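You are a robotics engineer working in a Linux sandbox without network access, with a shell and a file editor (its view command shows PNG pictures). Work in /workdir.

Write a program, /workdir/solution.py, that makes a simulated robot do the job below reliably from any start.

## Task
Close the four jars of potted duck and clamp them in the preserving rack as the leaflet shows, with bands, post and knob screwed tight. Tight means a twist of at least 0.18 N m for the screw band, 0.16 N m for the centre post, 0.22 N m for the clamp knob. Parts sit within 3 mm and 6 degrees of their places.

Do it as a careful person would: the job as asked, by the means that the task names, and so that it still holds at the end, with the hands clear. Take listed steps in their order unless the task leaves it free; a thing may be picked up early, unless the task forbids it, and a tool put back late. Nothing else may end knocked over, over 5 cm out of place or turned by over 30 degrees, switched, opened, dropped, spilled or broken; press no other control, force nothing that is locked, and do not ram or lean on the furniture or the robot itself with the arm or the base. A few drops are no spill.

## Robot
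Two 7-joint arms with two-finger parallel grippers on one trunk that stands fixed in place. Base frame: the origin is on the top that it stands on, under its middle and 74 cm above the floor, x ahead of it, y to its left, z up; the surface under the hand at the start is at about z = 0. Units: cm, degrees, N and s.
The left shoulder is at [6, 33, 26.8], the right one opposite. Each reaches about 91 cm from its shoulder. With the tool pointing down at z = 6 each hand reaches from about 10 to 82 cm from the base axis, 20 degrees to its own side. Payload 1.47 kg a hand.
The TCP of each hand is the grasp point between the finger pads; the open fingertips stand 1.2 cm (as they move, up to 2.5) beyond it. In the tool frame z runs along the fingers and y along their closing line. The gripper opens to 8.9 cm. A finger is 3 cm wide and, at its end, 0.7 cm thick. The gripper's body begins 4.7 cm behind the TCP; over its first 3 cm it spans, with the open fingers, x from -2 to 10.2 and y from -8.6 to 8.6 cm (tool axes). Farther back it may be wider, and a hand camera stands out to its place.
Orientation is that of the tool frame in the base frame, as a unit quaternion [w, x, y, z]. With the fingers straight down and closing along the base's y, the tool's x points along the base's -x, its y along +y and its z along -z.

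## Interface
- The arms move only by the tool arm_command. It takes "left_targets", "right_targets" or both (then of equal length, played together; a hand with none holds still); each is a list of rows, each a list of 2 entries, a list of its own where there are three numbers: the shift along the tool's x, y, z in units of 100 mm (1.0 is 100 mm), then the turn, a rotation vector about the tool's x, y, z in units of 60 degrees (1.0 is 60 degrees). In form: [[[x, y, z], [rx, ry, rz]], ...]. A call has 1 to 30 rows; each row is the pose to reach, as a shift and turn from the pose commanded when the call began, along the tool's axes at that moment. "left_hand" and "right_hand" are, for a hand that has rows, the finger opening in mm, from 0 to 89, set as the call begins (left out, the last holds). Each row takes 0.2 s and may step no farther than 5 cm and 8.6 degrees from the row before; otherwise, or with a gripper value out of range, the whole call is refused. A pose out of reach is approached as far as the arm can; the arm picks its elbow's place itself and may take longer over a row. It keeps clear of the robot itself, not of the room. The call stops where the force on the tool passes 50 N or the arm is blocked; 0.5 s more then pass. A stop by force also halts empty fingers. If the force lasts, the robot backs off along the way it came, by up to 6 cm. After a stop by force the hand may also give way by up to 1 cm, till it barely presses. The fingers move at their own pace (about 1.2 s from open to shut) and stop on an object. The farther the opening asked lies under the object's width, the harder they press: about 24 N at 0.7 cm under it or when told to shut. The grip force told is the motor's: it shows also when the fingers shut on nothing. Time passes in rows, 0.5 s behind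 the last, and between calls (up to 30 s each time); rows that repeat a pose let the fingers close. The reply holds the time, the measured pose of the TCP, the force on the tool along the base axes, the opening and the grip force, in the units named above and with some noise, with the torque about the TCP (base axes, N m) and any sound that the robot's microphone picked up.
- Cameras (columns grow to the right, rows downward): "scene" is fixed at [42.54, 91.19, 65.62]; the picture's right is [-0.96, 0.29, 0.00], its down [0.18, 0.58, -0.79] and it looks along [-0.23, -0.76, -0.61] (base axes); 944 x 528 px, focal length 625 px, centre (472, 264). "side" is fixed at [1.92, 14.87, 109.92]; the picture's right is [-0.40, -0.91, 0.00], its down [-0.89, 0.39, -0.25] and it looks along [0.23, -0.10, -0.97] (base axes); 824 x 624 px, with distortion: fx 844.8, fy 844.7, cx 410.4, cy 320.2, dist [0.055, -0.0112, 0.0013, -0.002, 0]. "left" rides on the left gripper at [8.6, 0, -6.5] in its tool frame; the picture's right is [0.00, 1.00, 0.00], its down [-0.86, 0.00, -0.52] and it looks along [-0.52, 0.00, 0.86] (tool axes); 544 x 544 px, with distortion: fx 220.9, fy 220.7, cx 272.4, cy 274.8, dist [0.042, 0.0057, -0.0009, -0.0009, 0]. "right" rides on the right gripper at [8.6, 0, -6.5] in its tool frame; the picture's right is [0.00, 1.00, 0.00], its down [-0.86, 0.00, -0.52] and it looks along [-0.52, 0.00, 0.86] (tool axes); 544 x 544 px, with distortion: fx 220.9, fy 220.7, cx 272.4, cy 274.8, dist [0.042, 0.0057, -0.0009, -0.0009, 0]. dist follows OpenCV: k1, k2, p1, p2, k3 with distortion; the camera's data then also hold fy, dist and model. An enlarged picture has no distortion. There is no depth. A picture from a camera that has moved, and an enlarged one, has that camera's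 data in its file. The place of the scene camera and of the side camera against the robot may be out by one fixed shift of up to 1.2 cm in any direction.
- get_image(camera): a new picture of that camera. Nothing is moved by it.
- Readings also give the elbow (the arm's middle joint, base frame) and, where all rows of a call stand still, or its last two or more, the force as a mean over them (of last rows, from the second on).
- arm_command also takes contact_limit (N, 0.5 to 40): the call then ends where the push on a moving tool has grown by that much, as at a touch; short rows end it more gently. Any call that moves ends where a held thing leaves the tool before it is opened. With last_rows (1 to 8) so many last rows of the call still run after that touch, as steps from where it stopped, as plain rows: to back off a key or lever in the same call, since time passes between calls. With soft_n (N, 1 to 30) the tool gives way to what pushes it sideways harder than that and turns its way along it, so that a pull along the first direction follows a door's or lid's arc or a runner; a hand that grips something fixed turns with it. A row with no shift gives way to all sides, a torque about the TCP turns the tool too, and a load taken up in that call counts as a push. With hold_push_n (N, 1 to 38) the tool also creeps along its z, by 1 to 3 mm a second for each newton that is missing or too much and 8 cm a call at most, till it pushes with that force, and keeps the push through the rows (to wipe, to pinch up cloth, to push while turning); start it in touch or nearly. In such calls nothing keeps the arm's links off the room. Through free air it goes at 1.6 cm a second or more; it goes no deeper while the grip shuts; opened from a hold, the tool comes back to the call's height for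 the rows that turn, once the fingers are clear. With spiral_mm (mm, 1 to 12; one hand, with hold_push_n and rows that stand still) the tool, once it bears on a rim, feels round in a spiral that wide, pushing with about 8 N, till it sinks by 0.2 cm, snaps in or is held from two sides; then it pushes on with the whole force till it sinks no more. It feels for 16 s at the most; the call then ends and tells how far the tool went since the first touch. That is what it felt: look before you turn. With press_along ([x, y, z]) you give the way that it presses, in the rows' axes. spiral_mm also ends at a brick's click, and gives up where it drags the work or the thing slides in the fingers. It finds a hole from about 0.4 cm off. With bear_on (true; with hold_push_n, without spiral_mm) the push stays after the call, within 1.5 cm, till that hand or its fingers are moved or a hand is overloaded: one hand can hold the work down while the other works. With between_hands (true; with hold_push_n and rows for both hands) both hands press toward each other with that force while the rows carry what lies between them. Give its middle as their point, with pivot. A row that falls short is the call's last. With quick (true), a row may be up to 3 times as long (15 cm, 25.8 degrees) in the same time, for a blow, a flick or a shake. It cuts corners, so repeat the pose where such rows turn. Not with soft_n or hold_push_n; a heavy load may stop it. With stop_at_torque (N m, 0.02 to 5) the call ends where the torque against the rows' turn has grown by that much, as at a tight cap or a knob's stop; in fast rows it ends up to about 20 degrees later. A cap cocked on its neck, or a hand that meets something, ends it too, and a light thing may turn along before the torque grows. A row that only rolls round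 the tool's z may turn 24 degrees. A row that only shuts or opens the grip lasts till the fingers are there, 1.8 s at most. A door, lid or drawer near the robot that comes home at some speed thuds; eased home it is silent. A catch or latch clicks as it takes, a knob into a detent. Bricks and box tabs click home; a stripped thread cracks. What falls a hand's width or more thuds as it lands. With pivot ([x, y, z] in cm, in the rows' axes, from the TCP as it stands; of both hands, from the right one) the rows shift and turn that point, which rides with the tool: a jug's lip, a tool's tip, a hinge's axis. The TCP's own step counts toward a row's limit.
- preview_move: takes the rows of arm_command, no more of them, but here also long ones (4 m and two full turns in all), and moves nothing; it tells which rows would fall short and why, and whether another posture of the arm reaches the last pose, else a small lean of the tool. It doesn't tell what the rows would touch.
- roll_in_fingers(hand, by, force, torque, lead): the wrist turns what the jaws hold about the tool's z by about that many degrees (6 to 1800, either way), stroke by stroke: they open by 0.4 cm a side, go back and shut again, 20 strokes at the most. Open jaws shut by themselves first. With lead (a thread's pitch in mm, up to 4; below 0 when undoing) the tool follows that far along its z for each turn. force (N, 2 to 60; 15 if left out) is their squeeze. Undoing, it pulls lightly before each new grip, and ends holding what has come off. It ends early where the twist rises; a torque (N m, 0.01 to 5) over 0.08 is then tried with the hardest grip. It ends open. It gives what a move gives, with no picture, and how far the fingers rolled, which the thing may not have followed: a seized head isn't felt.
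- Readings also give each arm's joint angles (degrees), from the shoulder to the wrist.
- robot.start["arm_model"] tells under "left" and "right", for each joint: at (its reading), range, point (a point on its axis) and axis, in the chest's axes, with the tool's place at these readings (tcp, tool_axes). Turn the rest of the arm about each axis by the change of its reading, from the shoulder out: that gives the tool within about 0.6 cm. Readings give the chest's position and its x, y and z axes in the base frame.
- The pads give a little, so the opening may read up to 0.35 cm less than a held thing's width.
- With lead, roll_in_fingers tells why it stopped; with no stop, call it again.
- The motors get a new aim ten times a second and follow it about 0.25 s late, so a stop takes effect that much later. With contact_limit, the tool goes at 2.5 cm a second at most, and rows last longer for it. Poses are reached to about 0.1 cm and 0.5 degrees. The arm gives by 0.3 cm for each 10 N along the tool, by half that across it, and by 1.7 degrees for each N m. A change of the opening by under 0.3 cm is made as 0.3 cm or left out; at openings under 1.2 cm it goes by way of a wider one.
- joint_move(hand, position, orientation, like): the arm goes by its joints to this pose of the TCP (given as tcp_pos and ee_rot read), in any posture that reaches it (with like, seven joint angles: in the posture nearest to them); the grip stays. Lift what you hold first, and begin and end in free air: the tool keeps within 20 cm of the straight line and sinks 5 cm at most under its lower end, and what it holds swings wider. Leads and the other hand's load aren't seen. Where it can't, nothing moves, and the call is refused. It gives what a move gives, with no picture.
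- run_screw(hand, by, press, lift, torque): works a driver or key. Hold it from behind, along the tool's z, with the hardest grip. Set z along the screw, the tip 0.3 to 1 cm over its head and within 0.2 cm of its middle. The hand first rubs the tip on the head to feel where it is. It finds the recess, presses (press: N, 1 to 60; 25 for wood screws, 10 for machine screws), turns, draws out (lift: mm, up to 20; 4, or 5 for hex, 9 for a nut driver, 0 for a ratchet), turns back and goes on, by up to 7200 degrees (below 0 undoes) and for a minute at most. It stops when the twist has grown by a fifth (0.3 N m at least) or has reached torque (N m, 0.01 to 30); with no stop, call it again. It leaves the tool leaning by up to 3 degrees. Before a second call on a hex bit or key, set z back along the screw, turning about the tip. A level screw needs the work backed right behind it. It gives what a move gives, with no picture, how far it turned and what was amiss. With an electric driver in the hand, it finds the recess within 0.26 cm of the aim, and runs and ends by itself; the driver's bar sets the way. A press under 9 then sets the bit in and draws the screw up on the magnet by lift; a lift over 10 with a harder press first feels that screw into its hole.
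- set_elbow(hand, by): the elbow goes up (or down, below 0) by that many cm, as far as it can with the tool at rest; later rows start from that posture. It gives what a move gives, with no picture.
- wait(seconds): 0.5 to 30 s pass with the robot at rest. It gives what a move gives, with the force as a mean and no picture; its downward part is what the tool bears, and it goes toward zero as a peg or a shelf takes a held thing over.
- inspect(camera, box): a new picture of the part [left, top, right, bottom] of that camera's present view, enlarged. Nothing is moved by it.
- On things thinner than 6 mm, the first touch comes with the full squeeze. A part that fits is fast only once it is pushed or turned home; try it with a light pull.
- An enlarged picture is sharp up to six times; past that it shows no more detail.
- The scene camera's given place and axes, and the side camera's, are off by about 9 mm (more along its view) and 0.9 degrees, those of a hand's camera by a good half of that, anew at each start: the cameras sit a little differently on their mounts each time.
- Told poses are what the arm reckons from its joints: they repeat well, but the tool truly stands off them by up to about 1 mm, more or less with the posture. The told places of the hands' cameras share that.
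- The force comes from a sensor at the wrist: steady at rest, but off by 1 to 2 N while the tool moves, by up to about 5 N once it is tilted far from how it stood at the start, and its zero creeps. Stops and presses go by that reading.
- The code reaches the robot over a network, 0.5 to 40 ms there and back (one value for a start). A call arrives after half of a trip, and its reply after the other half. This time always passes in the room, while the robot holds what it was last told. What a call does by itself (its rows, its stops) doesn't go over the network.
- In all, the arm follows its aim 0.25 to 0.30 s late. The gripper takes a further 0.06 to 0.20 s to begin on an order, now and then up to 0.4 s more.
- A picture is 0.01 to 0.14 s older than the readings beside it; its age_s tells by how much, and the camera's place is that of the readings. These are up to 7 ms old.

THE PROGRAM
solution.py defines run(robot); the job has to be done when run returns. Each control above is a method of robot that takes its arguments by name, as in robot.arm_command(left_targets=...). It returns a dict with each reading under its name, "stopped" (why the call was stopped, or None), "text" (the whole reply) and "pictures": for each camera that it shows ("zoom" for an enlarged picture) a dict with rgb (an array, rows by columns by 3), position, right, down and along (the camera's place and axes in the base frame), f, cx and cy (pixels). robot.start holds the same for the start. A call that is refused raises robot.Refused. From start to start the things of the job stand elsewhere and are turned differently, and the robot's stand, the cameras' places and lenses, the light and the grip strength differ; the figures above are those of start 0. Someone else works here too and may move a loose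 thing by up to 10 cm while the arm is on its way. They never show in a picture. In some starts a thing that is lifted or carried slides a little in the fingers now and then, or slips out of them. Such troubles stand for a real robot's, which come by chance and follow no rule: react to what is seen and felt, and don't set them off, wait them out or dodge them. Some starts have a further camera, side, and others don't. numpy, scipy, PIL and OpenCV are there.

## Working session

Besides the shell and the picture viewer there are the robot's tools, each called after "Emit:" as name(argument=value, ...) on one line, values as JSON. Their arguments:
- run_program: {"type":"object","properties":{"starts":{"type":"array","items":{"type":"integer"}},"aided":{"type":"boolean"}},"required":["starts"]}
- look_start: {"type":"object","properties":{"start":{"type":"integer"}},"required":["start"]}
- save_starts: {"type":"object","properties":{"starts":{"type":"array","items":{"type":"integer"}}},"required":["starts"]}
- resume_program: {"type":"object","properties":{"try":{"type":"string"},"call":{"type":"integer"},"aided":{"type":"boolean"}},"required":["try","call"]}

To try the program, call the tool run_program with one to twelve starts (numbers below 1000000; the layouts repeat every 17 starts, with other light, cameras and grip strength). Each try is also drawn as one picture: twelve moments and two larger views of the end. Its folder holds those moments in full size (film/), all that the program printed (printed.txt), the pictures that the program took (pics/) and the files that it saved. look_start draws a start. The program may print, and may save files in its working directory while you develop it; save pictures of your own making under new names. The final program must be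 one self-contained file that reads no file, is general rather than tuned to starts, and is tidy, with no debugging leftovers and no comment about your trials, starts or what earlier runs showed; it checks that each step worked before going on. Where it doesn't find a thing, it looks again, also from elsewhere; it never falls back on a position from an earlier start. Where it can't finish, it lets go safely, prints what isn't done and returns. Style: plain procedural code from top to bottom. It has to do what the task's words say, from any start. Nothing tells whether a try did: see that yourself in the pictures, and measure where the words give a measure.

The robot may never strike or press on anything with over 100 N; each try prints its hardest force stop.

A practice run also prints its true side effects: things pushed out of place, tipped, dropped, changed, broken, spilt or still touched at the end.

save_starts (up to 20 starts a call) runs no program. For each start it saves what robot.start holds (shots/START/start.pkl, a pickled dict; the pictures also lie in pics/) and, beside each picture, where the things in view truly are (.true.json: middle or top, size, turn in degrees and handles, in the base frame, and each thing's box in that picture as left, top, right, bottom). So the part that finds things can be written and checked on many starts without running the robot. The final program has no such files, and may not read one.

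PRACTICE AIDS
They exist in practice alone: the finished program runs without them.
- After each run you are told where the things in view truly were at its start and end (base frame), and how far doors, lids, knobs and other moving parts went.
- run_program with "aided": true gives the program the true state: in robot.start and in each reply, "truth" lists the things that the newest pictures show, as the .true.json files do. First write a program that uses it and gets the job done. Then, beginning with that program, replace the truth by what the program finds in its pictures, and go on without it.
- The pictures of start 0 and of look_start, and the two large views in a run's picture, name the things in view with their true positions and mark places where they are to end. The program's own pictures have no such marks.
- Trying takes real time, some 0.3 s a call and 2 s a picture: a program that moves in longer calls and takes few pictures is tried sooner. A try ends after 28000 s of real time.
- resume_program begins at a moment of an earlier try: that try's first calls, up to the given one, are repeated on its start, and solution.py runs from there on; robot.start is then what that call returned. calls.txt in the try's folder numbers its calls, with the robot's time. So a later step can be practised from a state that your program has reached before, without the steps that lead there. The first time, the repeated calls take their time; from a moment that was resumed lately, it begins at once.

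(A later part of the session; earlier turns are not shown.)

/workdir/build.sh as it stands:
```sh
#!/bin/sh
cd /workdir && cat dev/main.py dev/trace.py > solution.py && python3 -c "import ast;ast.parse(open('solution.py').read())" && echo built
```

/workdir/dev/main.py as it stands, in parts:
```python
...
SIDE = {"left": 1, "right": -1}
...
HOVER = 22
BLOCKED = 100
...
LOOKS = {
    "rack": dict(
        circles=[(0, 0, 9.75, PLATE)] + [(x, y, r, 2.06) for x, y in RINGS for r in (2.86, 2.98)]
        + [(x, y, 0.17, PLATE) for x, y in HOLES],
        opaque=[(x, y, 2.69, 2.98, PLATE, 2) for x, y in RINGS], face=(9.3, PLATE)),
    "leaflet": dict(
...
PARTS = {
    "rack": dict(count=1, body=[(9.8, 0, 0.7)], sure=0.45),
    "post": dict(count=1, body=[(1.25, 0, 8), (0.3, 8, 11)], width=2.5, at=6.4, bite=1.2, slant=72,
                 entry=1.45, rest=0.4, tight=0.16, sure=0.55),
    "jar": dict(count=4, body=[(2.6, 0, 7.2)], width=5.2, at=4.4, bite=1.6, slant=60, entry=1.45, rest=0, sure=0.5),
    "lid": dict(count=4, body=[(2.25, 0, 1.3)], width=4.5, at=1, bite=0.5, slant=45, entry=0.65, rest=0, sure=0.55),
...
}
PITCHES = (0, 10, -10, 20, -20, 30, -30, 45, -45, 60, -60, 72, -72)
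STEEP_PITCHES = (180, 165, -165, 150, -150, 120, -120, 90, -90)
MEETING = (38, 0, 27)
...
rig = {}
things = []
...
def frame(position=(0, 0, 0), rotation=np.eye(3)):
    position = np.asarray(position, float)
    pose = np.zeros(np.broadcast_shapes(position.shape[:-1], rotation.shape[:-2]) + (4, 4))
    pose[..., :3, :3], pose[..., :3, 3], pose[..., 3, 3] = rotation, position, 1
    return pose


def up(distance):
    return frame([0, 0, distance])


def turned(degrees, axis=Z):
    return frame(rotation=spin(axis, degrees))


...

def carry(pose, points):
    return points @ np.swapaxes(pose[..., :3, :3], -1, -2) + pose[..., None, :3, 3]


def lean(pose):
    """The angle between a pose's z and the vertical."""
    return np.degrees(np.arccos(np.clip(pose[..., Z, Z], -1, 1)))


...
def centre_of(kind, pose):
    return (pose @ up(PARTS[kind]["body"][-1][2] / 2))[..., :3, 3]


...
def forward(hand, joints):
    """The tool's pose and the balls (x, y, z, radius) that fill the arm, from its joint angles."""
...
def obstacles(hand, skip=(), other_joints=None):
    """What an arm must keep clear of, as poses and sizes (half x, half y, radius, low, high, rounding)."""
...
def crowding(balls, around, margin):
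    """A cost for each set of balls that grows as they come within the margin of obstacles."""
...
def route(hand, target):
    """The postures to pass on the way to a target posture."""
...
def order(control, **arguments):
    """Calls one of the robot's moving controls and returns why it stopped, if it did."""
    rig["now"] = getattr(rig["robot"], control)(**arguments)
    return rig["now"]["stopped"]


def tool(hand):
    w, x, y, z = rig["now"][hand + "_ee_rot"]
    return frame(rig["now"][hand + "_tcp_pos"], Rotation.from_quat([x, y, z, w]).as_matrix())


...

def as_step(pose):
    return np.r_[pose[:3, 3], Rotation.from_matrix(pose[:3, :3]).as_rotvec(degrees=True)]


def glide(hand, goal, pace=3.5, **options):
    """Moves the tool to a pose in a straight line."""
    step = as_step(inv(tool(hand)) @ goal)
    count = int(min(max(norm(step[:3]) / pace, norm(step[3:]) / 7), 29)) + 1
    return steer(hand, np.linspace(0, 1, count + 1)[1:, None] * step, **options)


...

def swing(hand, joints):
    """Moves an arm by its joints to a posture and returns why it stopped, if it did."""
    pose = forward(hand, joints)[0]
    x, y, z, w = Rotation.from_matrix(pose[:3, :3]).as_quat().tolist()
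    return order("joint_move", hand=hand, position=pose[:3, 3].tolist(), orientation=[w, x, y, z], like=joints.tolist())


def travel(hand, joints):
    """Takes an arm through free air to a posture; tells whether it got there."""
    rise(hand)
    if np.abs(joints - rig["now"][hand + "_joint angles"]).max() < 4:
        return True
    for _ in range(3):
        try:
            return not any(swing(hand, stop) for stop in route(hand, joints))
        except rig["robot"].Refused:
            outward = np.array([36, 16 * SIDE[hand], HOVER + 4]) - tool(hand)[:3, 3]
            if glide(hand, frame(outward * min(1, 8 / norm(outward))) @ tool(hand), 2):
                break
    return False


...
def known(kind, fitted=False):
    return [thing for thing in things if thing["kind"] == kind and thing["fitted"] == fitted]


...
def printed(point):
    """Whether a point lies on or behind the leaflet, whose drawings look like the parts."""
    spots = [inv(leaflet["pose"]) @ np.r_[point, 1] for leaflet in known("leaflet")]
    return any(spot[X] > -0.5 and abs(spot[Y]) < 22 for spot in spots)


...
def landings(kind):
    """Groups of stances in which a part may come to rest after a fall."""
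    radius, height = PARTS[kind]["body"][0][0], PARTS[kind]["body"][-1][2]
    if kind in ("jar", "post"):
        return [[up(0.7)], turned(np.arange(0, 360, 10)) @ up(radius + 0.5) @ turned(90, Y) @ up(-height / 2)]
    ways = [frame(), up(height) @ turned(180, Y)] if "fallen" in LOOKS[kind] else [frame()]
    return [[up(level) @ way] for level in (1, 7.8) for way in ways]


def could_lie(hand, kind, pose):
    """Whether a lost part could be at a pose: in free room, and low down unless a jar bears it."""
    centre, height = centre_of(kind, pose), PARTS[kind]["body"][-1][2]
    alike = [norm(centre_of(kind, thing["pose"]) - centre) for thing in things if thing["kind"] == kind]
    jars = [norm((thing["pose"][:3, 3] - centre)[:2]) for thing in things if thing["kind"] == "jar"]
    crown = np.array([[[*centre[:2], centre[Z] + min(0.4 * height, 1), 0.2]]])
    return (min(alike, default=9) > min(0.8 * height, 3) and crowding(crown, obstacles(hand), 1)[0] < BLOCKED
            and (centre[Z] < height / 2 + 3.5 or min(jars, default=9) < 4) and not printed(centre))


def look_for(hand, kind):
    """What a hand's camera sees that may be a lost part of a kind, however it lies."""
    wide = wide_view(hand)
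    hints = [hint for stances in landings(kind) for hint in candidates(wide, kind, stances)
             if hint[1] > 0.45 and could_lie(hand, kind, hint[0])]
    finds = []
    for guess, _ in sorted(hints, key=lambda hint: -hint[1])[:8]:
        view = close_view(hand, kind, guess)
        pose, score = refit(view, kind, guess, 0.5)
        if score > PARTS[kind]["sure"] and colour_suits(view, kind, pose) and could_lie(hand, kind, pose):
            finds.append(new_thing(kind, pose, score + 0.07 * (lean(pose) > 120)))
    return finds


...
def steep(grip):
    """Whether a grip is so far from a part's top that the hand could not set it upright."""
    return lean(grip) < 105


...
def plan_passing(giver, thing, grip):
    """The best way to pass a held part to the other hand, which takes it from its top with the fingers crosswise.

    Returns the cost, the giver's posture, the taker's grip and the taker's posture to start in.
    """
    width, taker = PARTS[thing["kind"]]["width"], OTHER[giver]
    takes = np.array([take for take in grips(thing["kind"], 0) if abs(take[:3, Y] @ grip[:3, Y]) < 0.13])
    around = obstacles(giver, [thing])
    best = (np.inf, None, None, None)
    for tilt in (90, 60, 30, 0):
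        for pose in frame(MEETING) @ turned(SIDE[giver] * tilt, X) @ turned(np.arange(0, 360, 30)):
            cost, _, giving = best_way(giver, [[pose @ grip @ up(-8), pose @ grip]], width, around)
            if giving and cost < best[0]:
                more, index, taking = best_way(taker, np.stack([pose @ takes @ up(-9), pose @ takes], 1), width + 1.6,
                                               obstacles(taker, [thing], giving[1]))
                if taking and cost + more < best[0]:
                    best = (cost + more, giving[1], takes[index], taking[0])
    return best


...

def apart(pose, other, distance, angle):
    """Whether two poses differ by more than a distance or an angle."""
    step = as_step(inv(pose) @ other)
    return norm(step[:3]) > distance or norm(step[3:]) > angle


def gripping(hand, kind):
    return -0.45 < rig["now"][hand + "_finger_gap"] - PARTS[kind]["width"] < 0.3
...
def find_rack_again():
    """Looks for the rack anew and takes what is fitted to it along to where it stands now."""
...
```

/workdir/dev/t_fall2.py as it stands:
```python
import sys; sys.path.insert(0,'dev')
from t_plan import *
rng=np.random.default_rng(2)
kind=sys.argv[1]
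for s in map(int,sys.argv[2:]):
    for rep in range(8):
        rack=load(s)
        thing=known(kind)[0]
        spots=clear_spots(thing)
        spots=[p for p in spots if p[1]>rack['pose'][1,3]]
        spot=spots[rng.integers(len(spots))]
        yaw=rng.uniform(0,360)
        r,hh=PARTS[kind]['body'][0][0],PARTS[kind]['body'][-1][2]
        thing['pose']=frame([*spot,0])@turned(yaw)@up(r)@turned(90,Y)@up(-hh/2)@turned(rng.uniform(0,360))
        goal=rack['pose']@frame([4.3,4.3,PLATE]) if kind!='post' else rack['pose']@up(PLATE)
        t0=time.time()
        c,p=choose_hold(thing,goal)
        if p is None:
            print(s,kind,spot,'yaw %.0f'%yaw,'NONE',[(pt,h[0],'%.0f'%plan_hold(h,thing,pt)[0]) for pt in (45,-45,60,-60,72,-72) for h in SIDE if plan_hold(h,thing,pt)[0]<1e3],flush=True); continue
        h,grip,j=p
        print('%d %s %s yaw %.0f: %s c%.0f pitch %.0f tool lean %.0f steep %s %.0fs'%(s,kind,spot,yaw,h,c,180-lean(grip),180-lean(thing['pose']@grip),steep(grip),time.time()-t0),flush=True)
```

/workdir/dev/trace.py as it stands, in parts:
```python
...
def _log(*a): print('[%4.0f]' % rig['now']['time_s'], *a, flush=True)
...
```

```bash
cd /workdir && python - <<'E'
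s=open('dev/main.py').read()
def rep(a,b):
    global s
    assert s.count(a)==1,(s.count(a),a)
    s=s.replace(a,b)
rep("60, -60, 72, -72)","60, -60, 72, -72, 90, -90)")
rep("STEEP_PITCHES = (180, 165, -165, 150, -150, 120, -120, 90, -90)","STEEP_PITCHES = (180, 165, -165, 150, -150, 135, -135, 115, -115)")
rep("bite=1.2, slant=72,","bite=1.2, slant=90,")
rep("bite=1.6, slant=60,","bite=1.6, slant=72,")
rep("    return lean(grip) < 105\n","    return lean(grip) < 78\n")
rep('''def swing(hand, joints):
    """Moves an arm by its joints to a posture and returns why it stopped, if it did."""
    pose = forward(hand, joints)[0]
    x, y, z, w = Rotation.from_matrix(pose[:3, :3]).as_quat().tolist()
    return order("joint_move", hand=hand, position=pose[:3, 3].tolist(), orientation=[w, x, y, z], like=joints.tolist())
''','''def swing(hand, joints):
    """Moves an arm to a posture, by its joints or else by leading the tool that way; tells whether it got there."""
    way = forward(hand, np.linspace(rig["now"][hand + "_joint angles"], joints, 9))[0]
    position, (x, y, z, w) = way[-1, :3, 3].tolist(), Rotation.from_matrix(way[-1, :3, :3]).as_quat().tolist()
    try:
        return not order("joint_move", hand=hand, position=position, orientation=[w, x, y, z], like=joints.tolist())
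    except rig["robot"].Refused:
        return not any(glide(hand, pose) or apart(tool(hand), pose, 2, 8) for pose in way[1:])
''')
rep('''    for _ in range(3):
        try:
            return not any(swing(hand, stop) for stop in route(hand, joints))
        except rig["robot"].Refused:
            outward = np.array([36, 16 * SIDE[hand], HOVER + 4]) - tool(hand)[:3, 3]
            if glide(hand, frame(outward * min(1, 8 / norm(outward))) @ tool(hand), 2):
                break
    return False
''','''    return all(swing(hand, stop) for stop in route(hand, joints))
''')
# apart moves up to the poses
ap='''def apart(pose, other, distance, angle):
    """Whether two poses differ by more than a distance or an angle."""
    step = as_step(inv(pose) @ other)
    return norm(step[:3]) > distance or norm(step[3:]) > angle


'''
st='''def as_step(pose):
    return np.r_[pose[:3, 3], Rotation.from_matrix(pose[:3, :3]).as_rotvec(degrees=True)]


'''
rep(ap,''); rep(st,'')
rep("def carry(pose, points):",st+ap+"def carry(pose, points):")
rep('''    if kind in ("jar", "post"):
        return [[up(0.7)], turned(np.arange(0, 360, 10)) @ up(radius + 0.5) @ turned(90, Y) @ up(-height / 2)]
    ways = [frame(), up(height) @ turned(180, Y)] if "fallen" in LOOKS[kind] else [frame()]
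    return [[up(level) @ way] for level in (1, 7.8) for way in ways]
''','''    ways = [frame(), up(height) @ turned(180, Y)] if "fallen" in LOOKS[kind] else [frame()]
    if kind in ("jar", "post"):
        lying = turned(np.arange(0, 360, 10)) @ up(radius + 0.5) @ turned(90, Y) @ up(-height / 2)
        return [[up(0.7) @ way] for way in ways] + [lying]
    return [[up(level) @ way] for level in (1, 7.8) for way in ways]


def perched(kind, pose):
    """Whether a part is too high up to lie on the table."""
    return centre_of(kind, pose)[Z] > PARTS[kind]["body"][-1][2] / 2 + 3.5
''')
rep('''    """Whether a lost part could be at a pose: in free room, and low down unless a jar bears it."""
''','''    """Whether a lost part could be at a pose: in free room, low down unless a jar bears it, and not edge-on."""
''')
rep('''    return (min(alike, default=9) > min(0.8 * height, 3) and crowding(crown, obstacles(hand), 1)[0] < BLOCKED
            and (centre[Z] < height / 2 + 3.5 or min(jars, default=9) < 4) and not printed(centre))
''','''    eye = (inv(pose) @ tool(hand) @ rig["lens"][hand])[:3, 3]
    return (min(alike, default=9) > min(0.8 * height, 3) and crowding(crown, obstacles(hand), 1)[0] < BLOCKED
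            and (not perched(kind, pose) or min(jars, default=9) < 4) and not printed(centre)
            and (kind in ("jar", "post") or abs(eye[Z]) > 0.45 * norm(eye)))
''')
rep("score + 0.07 * (lean(pose) > 120)))","score + 0.07 * (lean(pose) > 120) - 0.12 * perched(kind, pose)))")
rep('''    for tilt in (90, 60, 30, 0):
        for pose in frame(MEETING) @ turned(SIDE[giver] * tilt, X) @ turned(np.arange(0, 360, 30)):
            cost,''','''    for tilt in (90, 60, 30, 0):
        poses = frame(MEETING) @ turned(SIDE[giver] * tilt, X) @ turned(np.arange(0, 360, 30))
        for pose in poses[lean(poses @ grip) > 82]:
            cost,''')
open('dev/main.py','w').write(s)
E
(OMP_NUM_THREADS=1 timeout 560 python dev/t_fall.py 0 5 > v/fall.txt 2>&1 &) ; OMP_NUM_THREADS=1 timeout 500 python dev/t_fall2.py post 0 5 2>&1;  OMP_NUM_THREADS=1 timeout 300 python dev/t_fall2.py jar 0 2>&1; sleep 100; cat v/fall.txt
```

```text
0 post [39.4 29.7] yaw 107 NONE [(-72, 'l', '17')]
0 post [35.4 61.7] yaw 33: left c17 pitch 60 tool lean 31 steep False 1s
0 post [31.4 29.7] yaw 68 NONE [(-72, 'l', '16')]
0 post [31.4 33.7] yaw 99 NONE []
0 post [27.4 49.7] yaw 54: left c17 pitch 60 tool lean 30 steep False 1s
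0 post [43.4 61.7] yaw 241: left c18 pitch 72 tool lean 18 steep False 1s
0 post [27.4 53.7] yaw 348: left c17 pitch 60 tool lean 31 steep False 1s
0 post [23.4 61.7] yaw 141: left c18 pitch 72 tool lean 19 steep False 1s
5 post [43.8 42. ] yaw 184: left c27 pitch 90 tool lean 6 steep False 0s
5 post [23.8 50. ] yaw 279 NONE []
5 post [23.8 30. ] yaw 170 NONE []
5 post [19.8 30. ] yaw 39: left c23 pitch 72 tool lean 20 steep False 1s
5 post [23.8 26. ] yaw 318: right c18 pitch 60 tool lean 30 steep False 2s
5 post [27.8 54. ] yaw 306: left c25 pitch 90 tool lean 8 steep False 1s
5 post [19.8 54. ] yaw 186: left c22 pitch 60 tool lean 30 steep False 2s
5 post [19.8 58. ] yaw 310: left c26 pitch 90 tool lean 7 steep False 1s
0 jar [43.6 32.8] yaw 107: left c16 pitch 72 tool lean 20 steep False 1s
0 jar [19.6 60.8] yaw 33: left c8 pitch 20 tool lean 70 steep False 1s
0 jar [39.6 60.8] yaw 68: left c9 pitch 45 tool lean 45 steep False 1s
0 jar [43.6 52.8] yaw 99: left c7 pitch 20 tool lean 70 steep False 1s
0 jar [23.6 28.8] yaw 54: left c14 pitch 150 tool lean 60 steep True 1s
0 jar [35.6 60.8] yaw 241: left c21 pitch 72 tool lean 25 steep False 1s
0 jar [19.6 28.8] yaw 348: left c13 pitch 45 tool lean 49 steep False 0s
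0 jar [43.6 40.8] yaw 141: left c18 pitch 60 tool lean 37 steep False 0s
0 lid [ 31.9 -34.9] lean 180: right c6 pitch 180 tool lean 0 steep True 3s | pass c7 part lean 90 1s release c0
0 lid [43.9 25.1] lean 180: left c3 pitch 180 tool lean 0 steep True 2s | pass c7 part lean 90 1s release c0
0 lid [43.9 41.1] lean 180: left c3 pitch 180 tool lean 0 steep True 2s | pass c7 part lean 90 1s release c0
0 band [36.2 59. ] lean 180: left c4 pitch 180 tool lean 0 steep True 1s | pass c8 part lean 90 1s release c0
0 band [28.2  3. ] lean 180: right c3 pitch 180 tool lean 0 steep True 2s | pass c7 part lean 90 1s release c0
0 band [20.2 -9. ] lean 180: left c3 pitch 180 tool lean 0 steep True 3s | pass c8 part lean 90 1s release c0
0 knob [27.4 30.7] lean 180: right c6 pitch 180 tool lean 0 steep True 2s | pass c7 part lean 90 1s release c0
0 knob [39.4 30.7] lean 180: left c4 pitch 180 tool lean 0 steep True 2s | pass c8 part lean 90 1s release c0
0 knob [ 19.4 -33.3] lean 180: right c16 pitch 165 tool lean 15 steep True 1s | pass c6 part lean 90 1s release c0
0 jar [27.6 60.8] lean 180: left c0 pitch 180 tool lean 0 steep True 2s | pass c6 part lean 90 1s release c0
0 jar [43.6 24.8] lean 180: left c0 pitch 180 tool lean 0 steep True 3s | pass c6 part lean 90 1s release c0
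0 jar [39.6 44.8] lean 180: left c0 pitch 180 tool lean 0 steep True 2s | pass c6 part lean 90 1s release c0
0 post [27.4 57.7] lean 90: left c14 pitch 45 tool lean 45 steep False 1s
0 post [27.4 49.7] lean 90: left c27 pitch 90 tool lean 15 steep False 1s
0 post [35.4 29.7] lean 90: right c21 pitch 72 tool lean 18 steep False 1s
5 lid [20.7  2.5] lean 180: right c3 pitch 180 tool lean 0 steep True 4s | pass c7 part lean 90 1s release c0
5 lid [20.7 -9.5] lean 180: left c3 pitch 180 tool lean 0 steep True 2s | pass c7 part lean 90 1s release c0
5 lid [24.7 38.5] lean 180: left c10 pitch 165 tool lean 15 steep True 2s | pass c7 part lean 90 1s release c0
5 band [ 20.6 -30.1] lean 180: left c11 pitch 165 tool lean 15 steep True 1s | pass c6 part lean 90 0s release c0
5 band [ 24.6 -34.1] lean 180: left c8 pitch 165 tool lean 15 steep True 2s | pass c7 part lean 90 1s release c0
5 band [ 28.6 -26.1] lean 180: left c3 pitch 180 tool lean 0 steep True 3s | pass c8 part lean 90 1s release c0
5 knob [19.9 27.8] lean 180: right c11 pitch 165 tool lean 15 steep True 2s | pass c6 part lean 90 1s release c0
5 knob [ 39.9 -32.2] lean 180: right c4 pitch 180 tool lean 0 steep True 3s | pass c7 part lean 90 1s release c0
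5 knob [ 23.9 -32.2] lean 180: left c8 pitch 165 tool lean 15 steep True 2s | pass c6 part lean 90 0s release c0
5 jar [19.5  7. ] lean 180: right c0 pitch 180 tool lean 0 steep True 6s | pass c7 part lean 90 1s release c1
5 jar [43.5 47. ] lean 180: left c0 pitch 180 tool lean 0 steep True 2s | pass c6 part lean 90 1s release c0
5 jar [23.5 39. ] lean 180: right c6 pitch 150 tool lean 30 steep True 2s | pass c5 part lean 60 1s release c1
5 post [31.8 54. ] NONE 0s
5 post [27.8 -2. ] lean 90: left c14 pitch 45 tool lean 45 steep False 1s
5 post [23.8 42. ] lean 90: left c18 pitch 45 tool lean 45 steep False 1s
```

```bash
cd /workdir && cat >> dev/x3.py <<'E'
_install2 = install
def install(kind, seat, offset):
    r = _install2(kind, seat, offset)
    if len(known(kind, fitted=True)) == dict(jar=4, lid=4, band=3, cross=1).get(kind):
        rack = known('rack')[0]; before = rack['pose']
        try:
            find_rack_again(); _log('RACKAGAIN', kind, as_step(inv(before) @ rack['pose']))
        except RuntimeError as e:
            _log('RACKAGAIN failed', kind, e); things.append(rack)
    return r
E
cat dev/main.py dev/trace.py dev/x3.py > solution.py && python3 -c "import ast;ast.parse(open('solution.py').read())" && cp dev/main.py dev/main_026.py
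```

```text
(no output)
```

Emit:
run_program(starts=[2,7,11,14], aided=true)

```text
start 2: the program ran to its end; ended at 2518 s after 1352 calls; force stops 0; side effects: pd post was dropped, not set down; pd jar1 was dropped, not set down; pd cross was dropped, not set down; picture: runs/026_start2/film.png
truly, at the start (base frame, cm): preserving rack middle [34.3, 7.8, 1.0], turned -87.0 degrees; potted duck jar middle [23.0, 42.7, 4.5], turned -66.0 degrees; glass lid middle [13.5, -15.7, 0.7], turned -152.0 degrees; potted duck jar middle [37.1, 23.6, 4.5], turned -157.0 degrees; glass lid middle [26.2, -18.8, 1.6], turned -90.0 degrees; potted duck jar middle [41.1, 36.6, 4.5], turned -40.0 degrees; glass lid middle [31.4, -33.7, 1.6], turned 26.0 degrees; potted duck jar middle [20.6, 34.4, 4.2], turned -153.0 degrees; glass lid middle [17.3, -23.6, 0.7], turned 2.0 degrees; hold-down cross middle [43.8, -16.0, 1.8], turned -90.0 degrees; screw band middle [32.0, -8.7, 2.0], turned -71.0 degrees; screw band middle [33.2, -18.8, 2.0], turned 90.0 degrees; screw band middle [42.3, -28.8, 2.0], turned 37.0 degrees; screw band middle [40.9, -37.4, 2.0], turned -71.0 degrees; centre post middle [38.5, 44.0, 6.4], turned 93.0 degrees; clamp knob middle [49.8, -34.5, 2.0], turned -101.0 degrees
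truly, at the end (base frame, cm): preserving rack middle [34.3, 7.7, 1.0], turned -87.0 degrees; potted duck jar middle [29.8, 11.9, 4.2], turned 135.0 degrees; glass lid middle [30.2, 3.4, 7.9], turned -100.0 degrees; potted duck jar middle [38.8, 3.7, 4.2], turned 111.0 degrees; glass lid middle [38.5, 12.3, 7.9], turned 108.0 degrees; potted duck jar middle [38.5, 12.3, 4.2], turned -81.0 degrees; glass lid middle [29.8, 11.9, 7.9], turned 65.0 degrees; potted duck jar middle [30.2, 3.3, 4.2], turned 1.0 degrees; glass lid middle [38.8, 3.7, 7.9], turned -175.0 degrees; hold-down cross middle [34.4, 7.7, 9.7], turned -178.0 degrees; screw band middle [30.2, 3.3, 7.7], turned 134.0 degrees; screw band middle [29.8, 11.9, 7.7], turned 56.0 degrees; screw band middle [38.5, 12.3, 7.7], turned -54.0 degrees; screw band middle [38.8, 3.7, 7.7], turned -132.0 degrees; centre post middle [34.3, 7.7, 6.2], turned -46.0 degrees; clamp knob middle [34.3, 7.7, 11.6], turned -159.0 degrees
tted [29.76 11.64  7.85] lean 0 score 0.84
[2518]    thing lid fitted [30.18  3.21  7.88] lean 0 score 0.91
[2518]    thing band fitted [29.72 11.85  7.8 ] lean 0 score 0.90
[2518]    thing band fitted [30.23  3.3   7.8 ] lean 0 score 0.93
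[2518]    thing band fitted [38.77  3.72  7.79] lean 0 score 0.96
[2518]    thing cross fitted [34.32  7.63  9.68] lean 0 score 0.95
[2518]    thing rack  [34.27  7.58  0.35] lean 0 score 0.88
[2518]    thing knob fitted [34.28  7.78 11.64] lean 0 score 0.94
--------------------------------------------------------------------------------------------------------------------------------------------------------------------------------------------------------------------------------------------------------------------------------------------------------------------------------------------------------------------------------------------------------------------------------------------------------------------------------------------------------------------------------------------------------------------------------------------------------------------------------------------------------------------------------------------------------------------------------------------------------------------------------------------------------------------------------------------------------------------------------------------------------------------------------------------------------------------------------------------------------------------------------------------------------------------------------------------------------------------------------------------------------------------------------------------------------------------------------------------------------------------------------------------------------------------------------------------------------------------------------------------------------------------------------------------------------------------------------------------------------------------------------------------------------------------------------------------------------------------------------------------------------------------------------------------------------------------------------------------------------------------------------------------------------------------------------------------------------------------------------------------------------------------------------------------------------------------------------------------------------------------------------------------------------------------------------

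start 7: the program ran to its end; ended at 1862 s after 1190 calls; force stops 0; side effects: none; picture: runs/026_start7/film.png
truly, at the start (base frame, cm): preserving rack middle [40.2, 23.7, 1.0], turned -178.0 degrees; potted duck jar middle [29.0, 63.2, 4.2], turned 62.0 degrees; glass lid middle [25.8, -4.0, 1.6], turned 39.0 degrees; potted duck jar middle [28.7, 49.3, 4.5], turned 16.0 degrees; glass lid middle [8.4, -16.3, 0.7], turned -138.0 degrees; potted duck jar middle [38.8, 51.0, 4.5], turned -70.0 degrees; glass lid middle [11.4, 0.9, 0.7], turned 14.0 degrees; potted duck jar middle [36.2, 40.6, 4.5], turned 58.0 degrees; glass lid middle [25.9, -15.5, 1.6], turned 129.0 degrees; hold-down cross middle [43.8, -1.0, 1.8], turned -90.0 degrees; screw band middle [33.2, 4.0, 2.0], turned 90.0 degrees; screw band middle [33.2, -3.8, 2.0], turned 90.0 degrees; screw band middle [33.2, -11.6, 2.0], turned 90.0 degrees; screw band middle [50.0, -20.5, 2.0], turned 90.0 degrees; centre post middle [39.8, 58.0, 6.4], turned 90.0 degrees; clamp knob middle [42.1, -12.0, 2.0], turned 134.0 degrees
truly, at the end (base frame, cm): preserving rack middle [40.3, 23.7, 1.0], turned -178.0 degrees; potted duck jar middle [35.8, 27.9, 4.3], turned 38.0 degrees; glass lid middle [44.4, 28.1, 7.9], turned -1.0 degrees; potted duck jar middle [44.8, 19.5, 4.3], turned 97.0 degrees; glass lid middle [44.8, 19.5, 7.9], turned 149.0 degrees; potted duck jar middle [36.2, 19.3, 4.3], turned -53.0 degrees; glass lid middle [35.9, 27.9, 7.9], turned 169.0 degrees; potted duck jar middle [44.4, 28.2, 4.3], turned 154.0 degrees; glass lid middle [36.1, 19.4, 7.9], turned 93.0 degrees; hold-down cross middle [40.2, 23.7, 9.7], turned -88.0 degrees; screw band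 middle [36.2, 19.3, 7.7], turned 134.0 degrees; screw band middle [35.8, 27.9, 7.7], turned -145.0 degrees; screw band middle [40.3, 20.1, 4.2], turned 96.0 degrees; screw band middle [44.4, 28.2, 7.7], turned -32.0 degrees; centre post middle [40.3, 23.7, 6.2], turned 154.0 degrees; clamp knob middle [10.7, 26.2, 1.8], turned -57.0 degrees
fitted [44.79 19.51  7.88] lean 0 score 0.82
[1862]    thing post fitted [40.27 23.73  6.12] lean 0 score 0.80
[1862]    thing jar fitted [44.79 19.51  4.27] lean 0 score 0.83
[1862]    thing lid fitted [36.13 19.18  7.87] lean 0 score 0.96
[1862]    thing band fitted [35.9  27.9   7.75] lean 0 score 0.99
[1862]    thing band fitted [44.79 19.51  7.77] lean 0 score 1.00
[1862]    thing rack  [40.34 23.66  0.35] lean 0 score 0.93
[1862]    thing knob fitted [40.27 23.73 11.61] lean 0 score 1.00
---------------------------------------------------------------------------------------------------------------------------------------------------------------------------------------------------------------------------------------------------------------------------------------------------------------------------------------------------------------------------------------------------------------------------------------------------------------------------------------------------------------------------------------------------------------------------------------------------------------------------------------------------------------------------------------------------------------------------------------------------------------------------------------------------------------------------------------------------------------------------------------------------------------------------------------------------------------------------------------------------------------------------------------------------------------------------------------------------------------------------------------------------------------------------------------------------------------------------------------------------------------------------------------------------------------------------------------------------------------------------------------------------------------------------------------------------------------------------------------------------------------------------------------------------------------------------------------------------------------------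-----------------------------------------------------------------------------------------------------------------------------------------------------------------------------------------------------------------------------------------------------------------------------------------------------------------------------------------------------------------------------------------------------------------------------------------------------------

start 11: the program ran to its end; ended at 2105 s after 1193 calls; force stops 0; side effects: none; picture: runs/026_start11/film.png
truly, at the start (base frame, cm): preserving rack middle [33.4, 10.7, 1.0], turned -96.0 degrees; potted duck jar middle [24.0, 47.8, 4.5], turned 78.0 degrees; glass lid middle [26.1, -8.5, 1.6], turned 174.0 degrees; potted duck jar middle [46.8, 38.5, 4.1], turned -179.0 degrees; glass lid middle [17.1, -19.5, 0.7], turned 30.0 degrees; potted duck jar middle [32.6, 50.5, 4.5], turned 150.0 degrees; glass lid middle [24.9, -28.7, 1.6], turned 180.0 degrees; potted duck jar middle [21.1, 35.5, 4.2], turned -170.0 degrees; glass lid middle [11.7, -6.7, 0.7], turned 96.0 degrees; hold-down cross middle [51.3, -25.4, 1.8], turned 167.0 degrees; screw band middle [33.2, -6.0, 2.0], turned 90.0 degrees; screw band middle [33.2, -13.8, 2.0], turned 90.0 degrees; screw band middle [33.2, -21.6, 2.0], turned 90.0 degrees; screw band middle [37.6, -32.5, 2.0], turned 149.0 degrees; centre post middle [40.6, 47.0, 6.4], turned 85.0 degrees; clamp knob middle [39.1, -25.0, 2.0], turned 0.0 degrees
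truly, at the end (base frame, cm): 
g lid  [29.84 10.29  2.66] lean 7 score 0.58
[2105]    thing lid fitted [28.61  6.64  7.88] lean 0 score 1.00
[2105]    thing lid fitted [37.22  5.88  7.87] lean 0 score 1.00
[2105]    thing band fitted [29.53 15.45  7.81] lean 0 score 1.01
[2105]    thing band fitted [28.61  6.64  7.77] lean 0 score 1.00
[2105]    thing band fitted [37.22  5.88  7.76] lean 0 score 1.00
[2105]    thing rack  [33.38 10.59  0.35] lean 0 score 0.84
[2105]    thing knob fitted [33.39 10.68 11.54] lean 0 score 1.00
----------------------------------------------------------------------------------------------------------------------------------------------------------------------------------------------------------------------------------------------------------------------------------------------------------------------------------------------------------------------------------------------------------------------------------------------------------------------------------------------------------------------------------------------------------------------------------------------------------------------------------------------------------------------------------------------------------------------------------------------------------------------------------------------------------------------------------------------------------------------------------------------------------------------------------------------------------------------------------------------------------------------------------------------------------------------------------------------------------------------------------------------------------------------------------------------------------------------------------------------------------------------------------------------------------------------------------------------------------------------------------------------------------------------------------------------------------------------------------------------------------------------------------------------------------------------------------------------------------------------------------------------------------------------------------------------------------------------------------------------------------------------------------------------------------------------------------------------------------------------------------------------------------------------------------------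----------------------------------------------------------------------------------------------------------------------------------------

start 14: the program ran to its end; ended at 3808 s after 2955 calls; force stops 0; side effects: pd cross was dropped, not set down; pd jar2 was dropped, not set down; pd jar0 was dropped, not set down; pd post was dropped, not set down; picture: runs/026_start14/film.png
truly, at the start (base frame, cm): preserving rack middle [35.4, 22.8, 1.0], turned 12.0 degrees; potted duck jar middle [30.1, 42.8, 4.5], turned -172.0 degrees; glass lid middle [22.2, 1.5, 1.3], turned -4.0 degrees; potted duck jar middle [21.4, 43.3, 4.2], turned -173.0 degrees; glass lid middle [16.8, -8.6, 0.7], turned 166.0 degrees; potted duck jar middle [43.1, 48.5, 4.5], turned -166.0 degrees; glass lid middle [25.8, -5.3, 1.6], turned 17.0 degrees; potted duck jar middle [34.0, 61.2, 4.5], turned -166.0 degrees; glass lid middle [13.0, -18.0, 0.7], turned -75.0 degrees; hold-down cross middle [43.8, -1.0, 1.8], turned -90.0 degrees; screw band middle [33.2, 4.0, 2.0], turned 90.0 degrees; screw band middle [50.2, -17.3, 2.0], turned -51.0 degrees; screw band middle [33.2, -11.6, 2.0], turned 90.0 degrees; screw band middle [33.2, -19.4, 2.0], turned 90.0 degrees; centre post middle [39.8, 58.0, 6.4], turned 90.0 degrees; clamp knob middle [42.1, -17.4, 2.0], turned 140.0 degrees
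truly, at the end (base frame, cm): preserving rack middle [35.4, 22.9, 1.0], turned 12.0 degrees; potted duck jar middle [31.9, 17.8, 4.3], turned 134.0 degrees; glass lid middle [30.2, 26.2, 7.9], turned -100.0 degrees; potted duck jar middle [40.5, 19.6, 4.3], turned 107.0 degrees; glass lid middle [31.9, 17.8, 7.9], turned 66.0 degrees; potted duck jar middle [30.2, 26.2, 4.3], turned -136.0 degrees; glass lid middle [38.8, 27.9, 7.9], turned 7.0 degrees; potted duck jar middle [38.8, 28.0, 4.3], turned -105.0 degrees; glass lid middle [40.6, 19.6, 7.9], turned -3.0 degrees; hold-down cross middle [35.4, 22.8, 9.7], turned -168.0 degrees; screw band middle [30.2, 26.2, 7.7], turned 97.0 degrees; screw band middle [46.0, 10.1, 2.5], turned -68.0 degrees; screw band middle [31.9, 17.8, 7.7], turned 131.0 degrees; screw band middle [38.8, 28.0, 7.7], turned 12.0 degrees; centre post middle [35.4, 22.9, 6.2], turned -130.0 degrees; clamp knob middle [51.5, 2.4, 1.8], turned -103.0 degrees
fitted [31.98 17.71  4.23] lean 0 score 0.76
[3808]    thing lid fitted [38.81 27.98  7.86] lean 0 score 0.91
[3808]    thing lid fitted [32.08 17.68  7.85] lean 0 score 0.93
[3808]    thing lid fitted [40.39 19.51  7.89] lean 0 score 0.95
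[3808]    thing band fitted [40.39 19.51  7.78] lean 0 score 1.00
[3808]    thing cross fitted [35.25 22.87  9.69] lean 0 score 0.92
[3808]    thing rack  [35.41 22.9   0.35] lean 0 score 0.92
[3808]    thing knob fitted [35.25 22.87 11.64] lean 0 score 1.00
--------------------------------------------------------------------------------------------------------------------------------------------------------------------------------------------------------------------------------------------------------------------------------------------------------------------------------------------------------------------------------------------------------------------------------------------------------------------------------------------------------------------------------------------------------------------------------------------------------------------------------------------------------------------------------------------------------------------------------------------------------------------------------------------------------------------------------------------------------------------------------------------------------------------------------------------------------------------------------------------------------------------------------------------------------------------------------------------------------------------------------------------------------------------------------------------------------------------------------------------------------------------------------------------------------------------------------------------------------------------------------------------------------------------------------------------------------------------------------------------------------------------------------------------------------------------------------------------------------------------------------------------------------------------------------------------------------------------------------------------------------------------------------------------------------------------------------------------------------------------------------------------------------------------------------------------------------------------------------------------------------------------------------------------------------------------------------
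```

```bash
cd /workdir; cat > dev/drops.sh <<'E'
for f in "$@"; do echo "=== $f"; grep -E "DROP|FINDS|<< pass_over|INSTALL FAILED|STEP FAILED|>> put_down|<< pick_up False|<< set_on|RACKAGAIN|Traceback|REFUSED" $f/printed.txt | sed -E "s/ TRUE off \[[^]]*\]//g; s/ yaw [-0-9.]+//g; s/ +/ /g" | awk '/DROP/{p=1} p||/RACKAGAIN|FAILED/{print} /<< set_on True/{p=0}' | cut -c1-150; done
E
sh dev/drops.sh runs/026_start2 runs/026_start7 runs/026_start11 | grep -v "set_on False" | head -150
```

```text
=== runs/026_start2
[ 189] DROP post from [36.92 30.94 14.33] speed 6
[ 192] FINDS left post ['[37. 30.25 6.29] lean 0 0.89 tilt 0', '[25.54 40.55 5.99] lean 24 0.59 tilt 0']
[ 244] << set_on True
[ 408] DROP jar from [37.61 18.66 16.95] speed 7
[ 411] FINDS left jar ['[40.1 24.75 3.51] lean 89 0.77 tilt 89']
[ 475] << set_on True
[ 550] DROP jar from [31.44 4.75 21.75] speed 6
[ 554] FINDS left jar ['[32.1 -8.27 2.3 ] lean 157 0.61 tilt 90']
[ 580] FINDS left jar ['[18.16 -1.25 2.7 ] lean 90 0.75 tilt 90', '[31.78 -7.76 3.41] lean 158 0.62 tilt 90', '[18.75 -0.03 3.32] lean 154 0.63 tilt 9
[ 650] << set_on True
[ 673] DROP jar from [22.63 2.71 20.6 ] speed 12
[ 677] FINDS left jar ['[41.18 81.68 2.94] lean 102 0.54 tilt 0']
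[ 707] FINDS left jar ['[19.49 -7.11 2.76] lean 90 0.86 tilt 90', '[19.63 -6.83 3.29] lean 155 0.64 tilt 90', '[31.87 -7.92 3.08] lean 158 0.67 tilt 0
[ 781] << set_on True
[ 786] RACKAGAIN jar [-0.06 -0.05 -0.01 0. -0.01 0.02]
[ 827] DROP lid from [ 26.55 -17.78 19.11] speed 10
[ 830] FINDS left lid ['[ 30.65 -13.34 1.74] lean 179 0.90 tilt 180', '[ 30.69 -13.35 1.31] lean 16 0.73 tilt 180']
[ 901] << pass_over True
[ 921] << set_on True
[1010] DROP lid from [ 32.7 -29.5 19.22] speed 3
[1013] FINDS right lid ['[ 27.34 -18.24 1.38] lean 1 0.84 tilt 0']
[1071] << set_on True
[1105] DROP lid from [ 15.4 -13.57 19.14] speed 9
[1108] FINDS left lid ['[ 16.83 -11.02 0.84] lean 179 0.91 tilt 180', '[ 16.77 -11.09 0.32] lean 22 0.71 tilt 180']
[1166] << pass_over True
[1186] << set_on True
[1237] RACKAGAIN lid [ 0.03 -0.01 0. 0. -0. 0. ]
[1270] DROP band from [ 40.22 -23.72 19.5 ] speed 6
[1274] FINDS right band ['[ 39.83 -23.46 2.13] lean 4 0.91 tilt 5']
[1322] << set_on True
[1407] DROP band from [31.34 -2.18 19.34] speed 10
[1411] FINDS left band ['[44.95 -1.33 1.25] lean 180 0.90 tilt 180', '[44.47 -1.26 1.78] lean 29 0.66 tilt 180']
[1473] << pass_over True
[1477] REFUSED joint_move {'hand': 'right', 'position': [29.8, 11.6, 22.0], 'orientation': [-0.005521160657693898, 0.8778000254830143, -0.478986345497
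[1503] << set_on True
[1588] DROP band from [30.83 -1.44 19.37] speed 12
[1591] FINDS right band []
[1608] FINDS left band ['[ 27.23 -16.14 1.67] lean 0 0.93 tilt 0', '[29.75 11.97 10.37] lean 173 0.69 tilt 0']
[1662] << set_on True
[1666] RACKAGAIN band [ 0. -0. -0. -0. 0. 0.05]
[1752] DROP band from [ 39.6 -20.94 19.49] speed 4
[1755] FINDS right band ['[ 24.62 -19.56 2.01] lean 180 0.96 tilt 180', '[ 24.62 -19.58 1.54] lean 29 0.67 tilt 180']
[1818] << pass_over True
[1842] << set_on True
[2153] DROP cross from [ 42.58 -13.28 18.77] speed 10
[2156] FINDS left cross ['[ 41.72 -11.51 1.78] lean 1 0.95 tilt 0']
[2198] << set_on True
[2205] RACKAGAIN cross [-0.01 -0. 0. 0. 0. -0.04]
[2237] DROP knob from [ 40.94 -10.91 19.11] speed 8
[2240] FINDS right knob ['[36.93 -4.46 1.07] lean 0 0.94 tilt 0']
[2279] << set_on True
=== runs/026_start7
[ 182] DROP post from [39.93 41.55 14.27] speed 5
[ 185] FINDS left post ['[40.04 41.44 6.57] lean 0 0.80 tilt 0']
[ 235] << set_on True
[ 458] DROP jar from [29.88 45.35 16.85] speed 8
[ 461] FINDS left jar ['[28.71 43.48 4.49] lean 0 0.83 tilt 0', '[28.8 43.42 3.29] lean 179 0.66 tilt 0']
[ 526] << set_on True
[ 623] RACKAGAIN jar [ 0.02 -0.05 -0.02 0. -0.01 -0.04]
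[ 705] DROP lid from [29.91 1.84 19.11] speed 9
[ 709] FINDS left lid ['[30.03 0.66 1.62] lean 178 0.96 tilt 180', '[30.02 0.65 1.57] lean 2 0.85 tilt 180']
[ 772] << set_on True
[ 891] RACKAGAIN lid [-0.01 -0. -0. 0. -0. -0.03]
[ 925] DROP band from [41.35 18.25 19.22] speed 8
[ 928] FINDS left band []
[ 940] FINDS left band []
[ 953] FINDS left band []
[ 970] FINDS right band ['[33.98 -5.25 3.8 ] lean 169 0.74 tilt 0']
[ 997] << pick_up False
[ 998] FINDS left band ['[34.95 4.44 1.93] lean 1 0.87 tilt 0']
[1053] << set_on True
[1144] DROP band from [34.01 -4.82 19.47] speed 10
[1147] FINDS right band ['[33.88 -4.31 1.99] lean 180 0.99 tilt 180', '[33.83 -4.34 1.81] lean 2 0.72 tilt 180']
[1203] << pass_over True
[1207] REFUSED joint_move {'hand': 'left', 'position': [35.9, 27.9, 22.0], 'orientation': [-0.0006306103844720669, 0.36903640822152545, 0.929414640822
[1234] << set_on True
[1366] RACKAGAIN band [-0.01 -0.01 0. -0. 0. 0.01]
[1548] INSTALL FAILED band no band is to be seen within reach
[1770] RACKAGAIN cross [ 0.01 -0.02 -0. -0. -0. -0.03]
[1796] DROP knob from [41.61 -2.24 19.12] speed 8
[1799] FINDS left knob []
[1806] FINDS left knob []
[1812] FINDS left knob []
[1820] FINDS right knob []
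[1824] FINDS right knob []
[1833] FINDS left knob []
[1841] FINDS left knob []
[1849] FINDS right knob []
[1854] FINDS right knob []
[1854] INSTALL FAILED knob no knob is to be seen within reach
=== runs/026_start11
[ 444] DROP jar from [26.25 26.5 16.66] speed 4
[ 447] FINDS left jar ['[ 4.65 11.66 2.73] lean 90 0.89 tilt 90']
[ 510] << set_on True
[ 561] RACKAGAIN jar [ 0.04 -0.01 -0. -0.03 0.02 0.02]
[ 605] DROP lid from [33.29 5.07 19.07] speed 12
[ 609] FINDS right lid []
[ 624] FINDS left lid []
[ 635] FINDS left lid []
[ 647] FINDS right lid []
[ 656] FINDS right lid []
[ 668] FINDS left lid []
[ 679] FINDS left lid []
[ 688] FINDS right lid []
[ 699] FINDS right lid []
[ 736] << pick_up False
[ 739] FINDS left lid []
[ 746] FINDS left lid []
[ 757] FINDS left lid []
[ 769] FINDS right lid []
[ 779] FINDS right lid ['[12.12 -6.87 1.84] lean 19 0.64 tilt 0']
[ 790] FINDS left lid []
[ 801] FINDS left lid []
[ 810] FINDS right lid []
[ 819] FINDS right lid ['[12.13 -6.48 1.6 ] lean 19 0.60 tilt 0']
[ 860] << pick_up False
[ 920] << set_on True
[ 966] DROP lid from [13.74 -4.28 19.1 ] speed 6
[ 969] FINDS right lid ['[15.02 -2.84 1.08] lean 177 0.82 ', '[15.01 -2.87 0.62] lean 12 0.72 ']
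[1037] << pass_over True
[1058] << set_on True
[1173] INSTALL FAILED lid no lid is to be seen within reach
[1232] DROP lid from [ 18.76 -17.25 19.01] speed 11
[1235] INSTALL FAILED lid no lid is to be seen within reach
[1238] RACKAGAIN lid [-0.01 -0.01 -0. -0. 0. 0.01]
[1270] DROP band from [36.17 1.42 19.46] speed 10
[1273] FINDS left band ['[35.53 -1.25 1.91] lean 163 1.01 ', '[35.45 -1.32 1.3 ] lean 14 0.69 ']
[1322] << set_on True
[1442] DROP band from [34.79 4.79 26.95] speed 7
[1447] REFUSED joint_move {'hand': 'left', 'position': [29.6, 15.3, 22.0], 'orientation': [0.006752789674699068, 0.5435182588368649, 0.839342811804393
[1471] << set_on True
[1538] RACKAGAIN band [-0. 0.01 0. -0. -0. -0.14]
[1702] RACKAGAIN cross [-0. -0.03 -0. 0. 0. 0.1 ]
[1730] DROP knob from [34.52 4.18 19.34] speed 7
[1733] FINDS left knob ['[30.75 1.53 1.68] lean 179 1.00 ']
[1777] << pass_over True
[1794] << set_on True
```

```bash
cd /workdir && sh dev/drops.sh runs/026_start14 | grep -v "set_on False" | grep -v "FINDS.*\[\]" | cut -c1-130 | head -70; grep -E "TRUTH (after drop|failed)" runs/026_start{7,11,14}/printed.txt | grep -E "knob|band|lid" | sed -E 's/runs.026_//; s/printed.txt//; s/\(.(band|lid|knob)., /(/g' | cut -c1-200; grep -E "thing lid" runs/026_start11/printed.txt
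```

```text
=== runs/026_start14
[ 180] DROP post from [39.43 55.9 14.31] speed 8
[ 184] FINDS left post ['[39.26 53.54 6.28] lean 0 0.81 tilt 0']
[ 234] << set_on True
[ 405] DROP jar from [41.61 42.05 16.96] speed 12
[ 409] FINDS left jar ['[42.13 41.16 4.58] lean 0 0.87 tilt 0', '[42.11 41.16 2.84] lean 179 0.70 tilt 0']
[ 479] << set_on True
[ 561] DROP jar from [30.96 30.7 16.92] speed 5
[ 564] FINDS left jar ['[33.31 33.19 3.21] lean 90 0.68 tilt 91']
[ 586] FINDS left jar ['[33.33 33.23 3.26] lean 91 0.76 tilt 91', '[ 32.93 -10.52 3.49] lean 156 0.65 tilt 0']
[ 662] << set_on True
[ 713] RACKAGAIN jar [ 0.07 0.02 -0.04 0.01 0.01 0.02]
[ 756] DROP lid from [30.42 6.66 19.2 ] speed 10
[ 759] FINDS left lid ['[34.9 10.59 0.99] lean 178 0.91 tilt 180', '[34.97 10.56 0.67] lean 28 0.73 tilt 180']
[ 829] << pass_over True
[ 848] << set_on True
[ 886] DROP lid from [17.76 -5.94 19.15] speed 11
[ 889] FINDS left lid ['[ 14.89 -11.77 0.65] lean 0 0.88 tilt 0', '[21.66 2.11 1.24] lean 20 0.86 tilt 20']
[ 929] << pick_up False
[ 983] << set_on True
[1022] DROP lid from [16.36 -9.45 19.22] speed 7
[1026] FINDS left lid ['[19. -8.52 0.93] lean 179 0.93 tilt 180', '[18.95 -8.63 0.43] lean 27 0.75 tilt 180']
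[1083] << pass_over True
[1103] << set_on True
[1137] DROP lid from [ 14.77 -15.6 19.15] speed 9
[1141] FINDS left lid ['[ 14.37 -13.69 0.87] lean 179 0.95 ', '[ 14.26 -13.77 0.42] lean 46 0.73 ']
[1168] REFUSED joint_move {'hand': 'left', 'position': [38.0, 1.2, 27.1], 'orientation': [0.4987584369280499, 0.5012398280064986, 
[1197] << pass_over True
[1201] REFUSED joint_move {'hand': 'right', 'position': [40.6, 19.5, 22.0], 'orientation': [0.0003828511718780339, 0.0269922573007
[1230] << set_on True
[1240] RACKAGAIN lid [-0. 0. 0. -0. 0. 0.]
[1273] DROP band from [42.89 11.88 19.39] speed 7
[1404] << set_on True
[1856] RACKAGAIN band [ 0.02 0.01 0. 0. 0. -0.03]
[3442] INSTALL FAILED band the band could not be put in its place
[3649] DROP cross from [38.7 13.28 18.85] speed 9
[3652] FINDS left cross ['[39.36 12.02 2.5 ] lean 12 0.92 tilt 11']
[3700] << set_on True
[3712] RACKAGAIN cross [-0.03 -0.01 -0. 0. -0. 0.05]
[3743] DROP knob from [38.57 3.04 19.05] speed 10
[3801] INSTALL FAILED knob no knob is to be seen within reach
start7/:[ 708] TRUTH after drop [([44.5, 28.2, 7.9], 85.0, 0), ([8.4, -16.3, 0.7], -138.0, 0), ([11.4, 0.9, 0.7], 14.0, 0), ([30.1, 0.7, 1.6], 46.0, 180)]
start7/:[ 928] TRUTH after drop [([34.8, 4.5, 2.0], 75.0, 0), ([33.9, -5.5, 2.0], 79.0, 0), ([40.2, 20.1, 4.2], 99.0, 106), ([50.1, -20.5, 2.0], 90.0, 0)]
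start7/:[1146] TRUTH after drop [([34.8, 4.5, 2.0], 75.0, 0), ([33.8, -4.4, 2.0], 22.0, 180), ([40.2, 20.1, 4.2], 99.0, 107), ([44.5, 28.2, 7.8], -27.0, 0)]
start7/:[1548] TRUTH failed [([36.2, 19.3, 7.8], 136.0, 0), ([35.9, 27.9, 7.8], -142.0, 0), ([40.3, 20.0, 4.3], 99.0, 106), ([44.5, 28.2, 7.8], -27.0, 0)]
start7/:[1798] TRUTH after drop [([10.7, 26.2, 1.8], -57.0, 90)]
start7/:[1854] TRUTH failed [([10.7, 26.2, 1.8], -57.0, 90)]
start11/:[ 608] TRUTH after drop [([33.9, 7.8, 2.7], 77.0, 68), ([17.1, -19.5, 0.7], 30.0, 0), ([24.9, -28.7, 1.6], 180.0, 0), ([11.7, -6.7, 0.7], 96.0, 0)]
start11/:[1173] TRUTH failed [([33.9, 7.8, 2.7], 77.0, 68), ([17.1, -19.5, 0.7], 30.0, 0), ([38.2, 14.4, 7.9], -36.0, 0), ([29.6, 15.4, 7.9], -27.0, 0)]
start14/:[ 758] TRUTH after drop [([22.2, 1.5, 1.3], -4.0, 25), ([16.8, -8.6, 0.7], 166.0, 0), ([35.1, 10.6, 0.7], 159.0, 180), ([13.0, -18.0, 0.7], -75.0, 0)]
start14/:[ 888] TRUTH after drop [([21.7, 2.1, 1.2], 10.0, 20), ([14.9, -11.8, 0.7], -3.0, 0), ([38.9, 28.0, 7.9], 93.0, 0), ([13.0, -18.0, 0.7], -75.0, 0)]
start14/:[1024] TRUTH after drop [([30.2, 26.2, 7.9], -10.0, 0), ([19.0, -8.6, 0.7], 128.0, 180), ([38.9, 28.0, 7.9], 93.0, 0), ([13.0, -18.0, 0.7], -75.0, 0)]
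start14/:[1275] TRUTH after drop [([33.2, 4.0, 2.0], 90.0, 0), ([45.2, 10.8, 2.6], -75.0, 90), ([33.2, -11.6, 2.0], 90.0, 0), ([33.2, -19.4, 2.0], 90.0, 0)]
start14/:[3442] TRUTH failed [([30.3, 26.3, 7.8], 101.0, 0), ([45.2, 10.8, 2.6], -75.0, 90), ([32.2, 17.7, 7.8], 133.0, 0), ([38.8, 28.0, 7.8], 14.0, 0)]
start14/:[3745] TRUTH after drop [([51.5, 2.4, 1.8], -103.0, 90)]
start14/:[3801] TRUTH failed [([51.5, 2.4, 1.8], -103.0, 90)]
[2105]    thing lid fitted [38.19 14.49  7.87] lean 0 score 0.89
[2105]    thing lid fitted [29.54 15.31  7.88] lean 0 score 0.82
[2105]    thing lid  [29.84 10.29  2.66] lean 7 score 0.58
[2105]    thing lid fitted [28.61  6.64  7.88] lean 0 score 1.00
[2105]    thing lid fitted [37.22  5.88  7.87] lean 0 score 1.00
```

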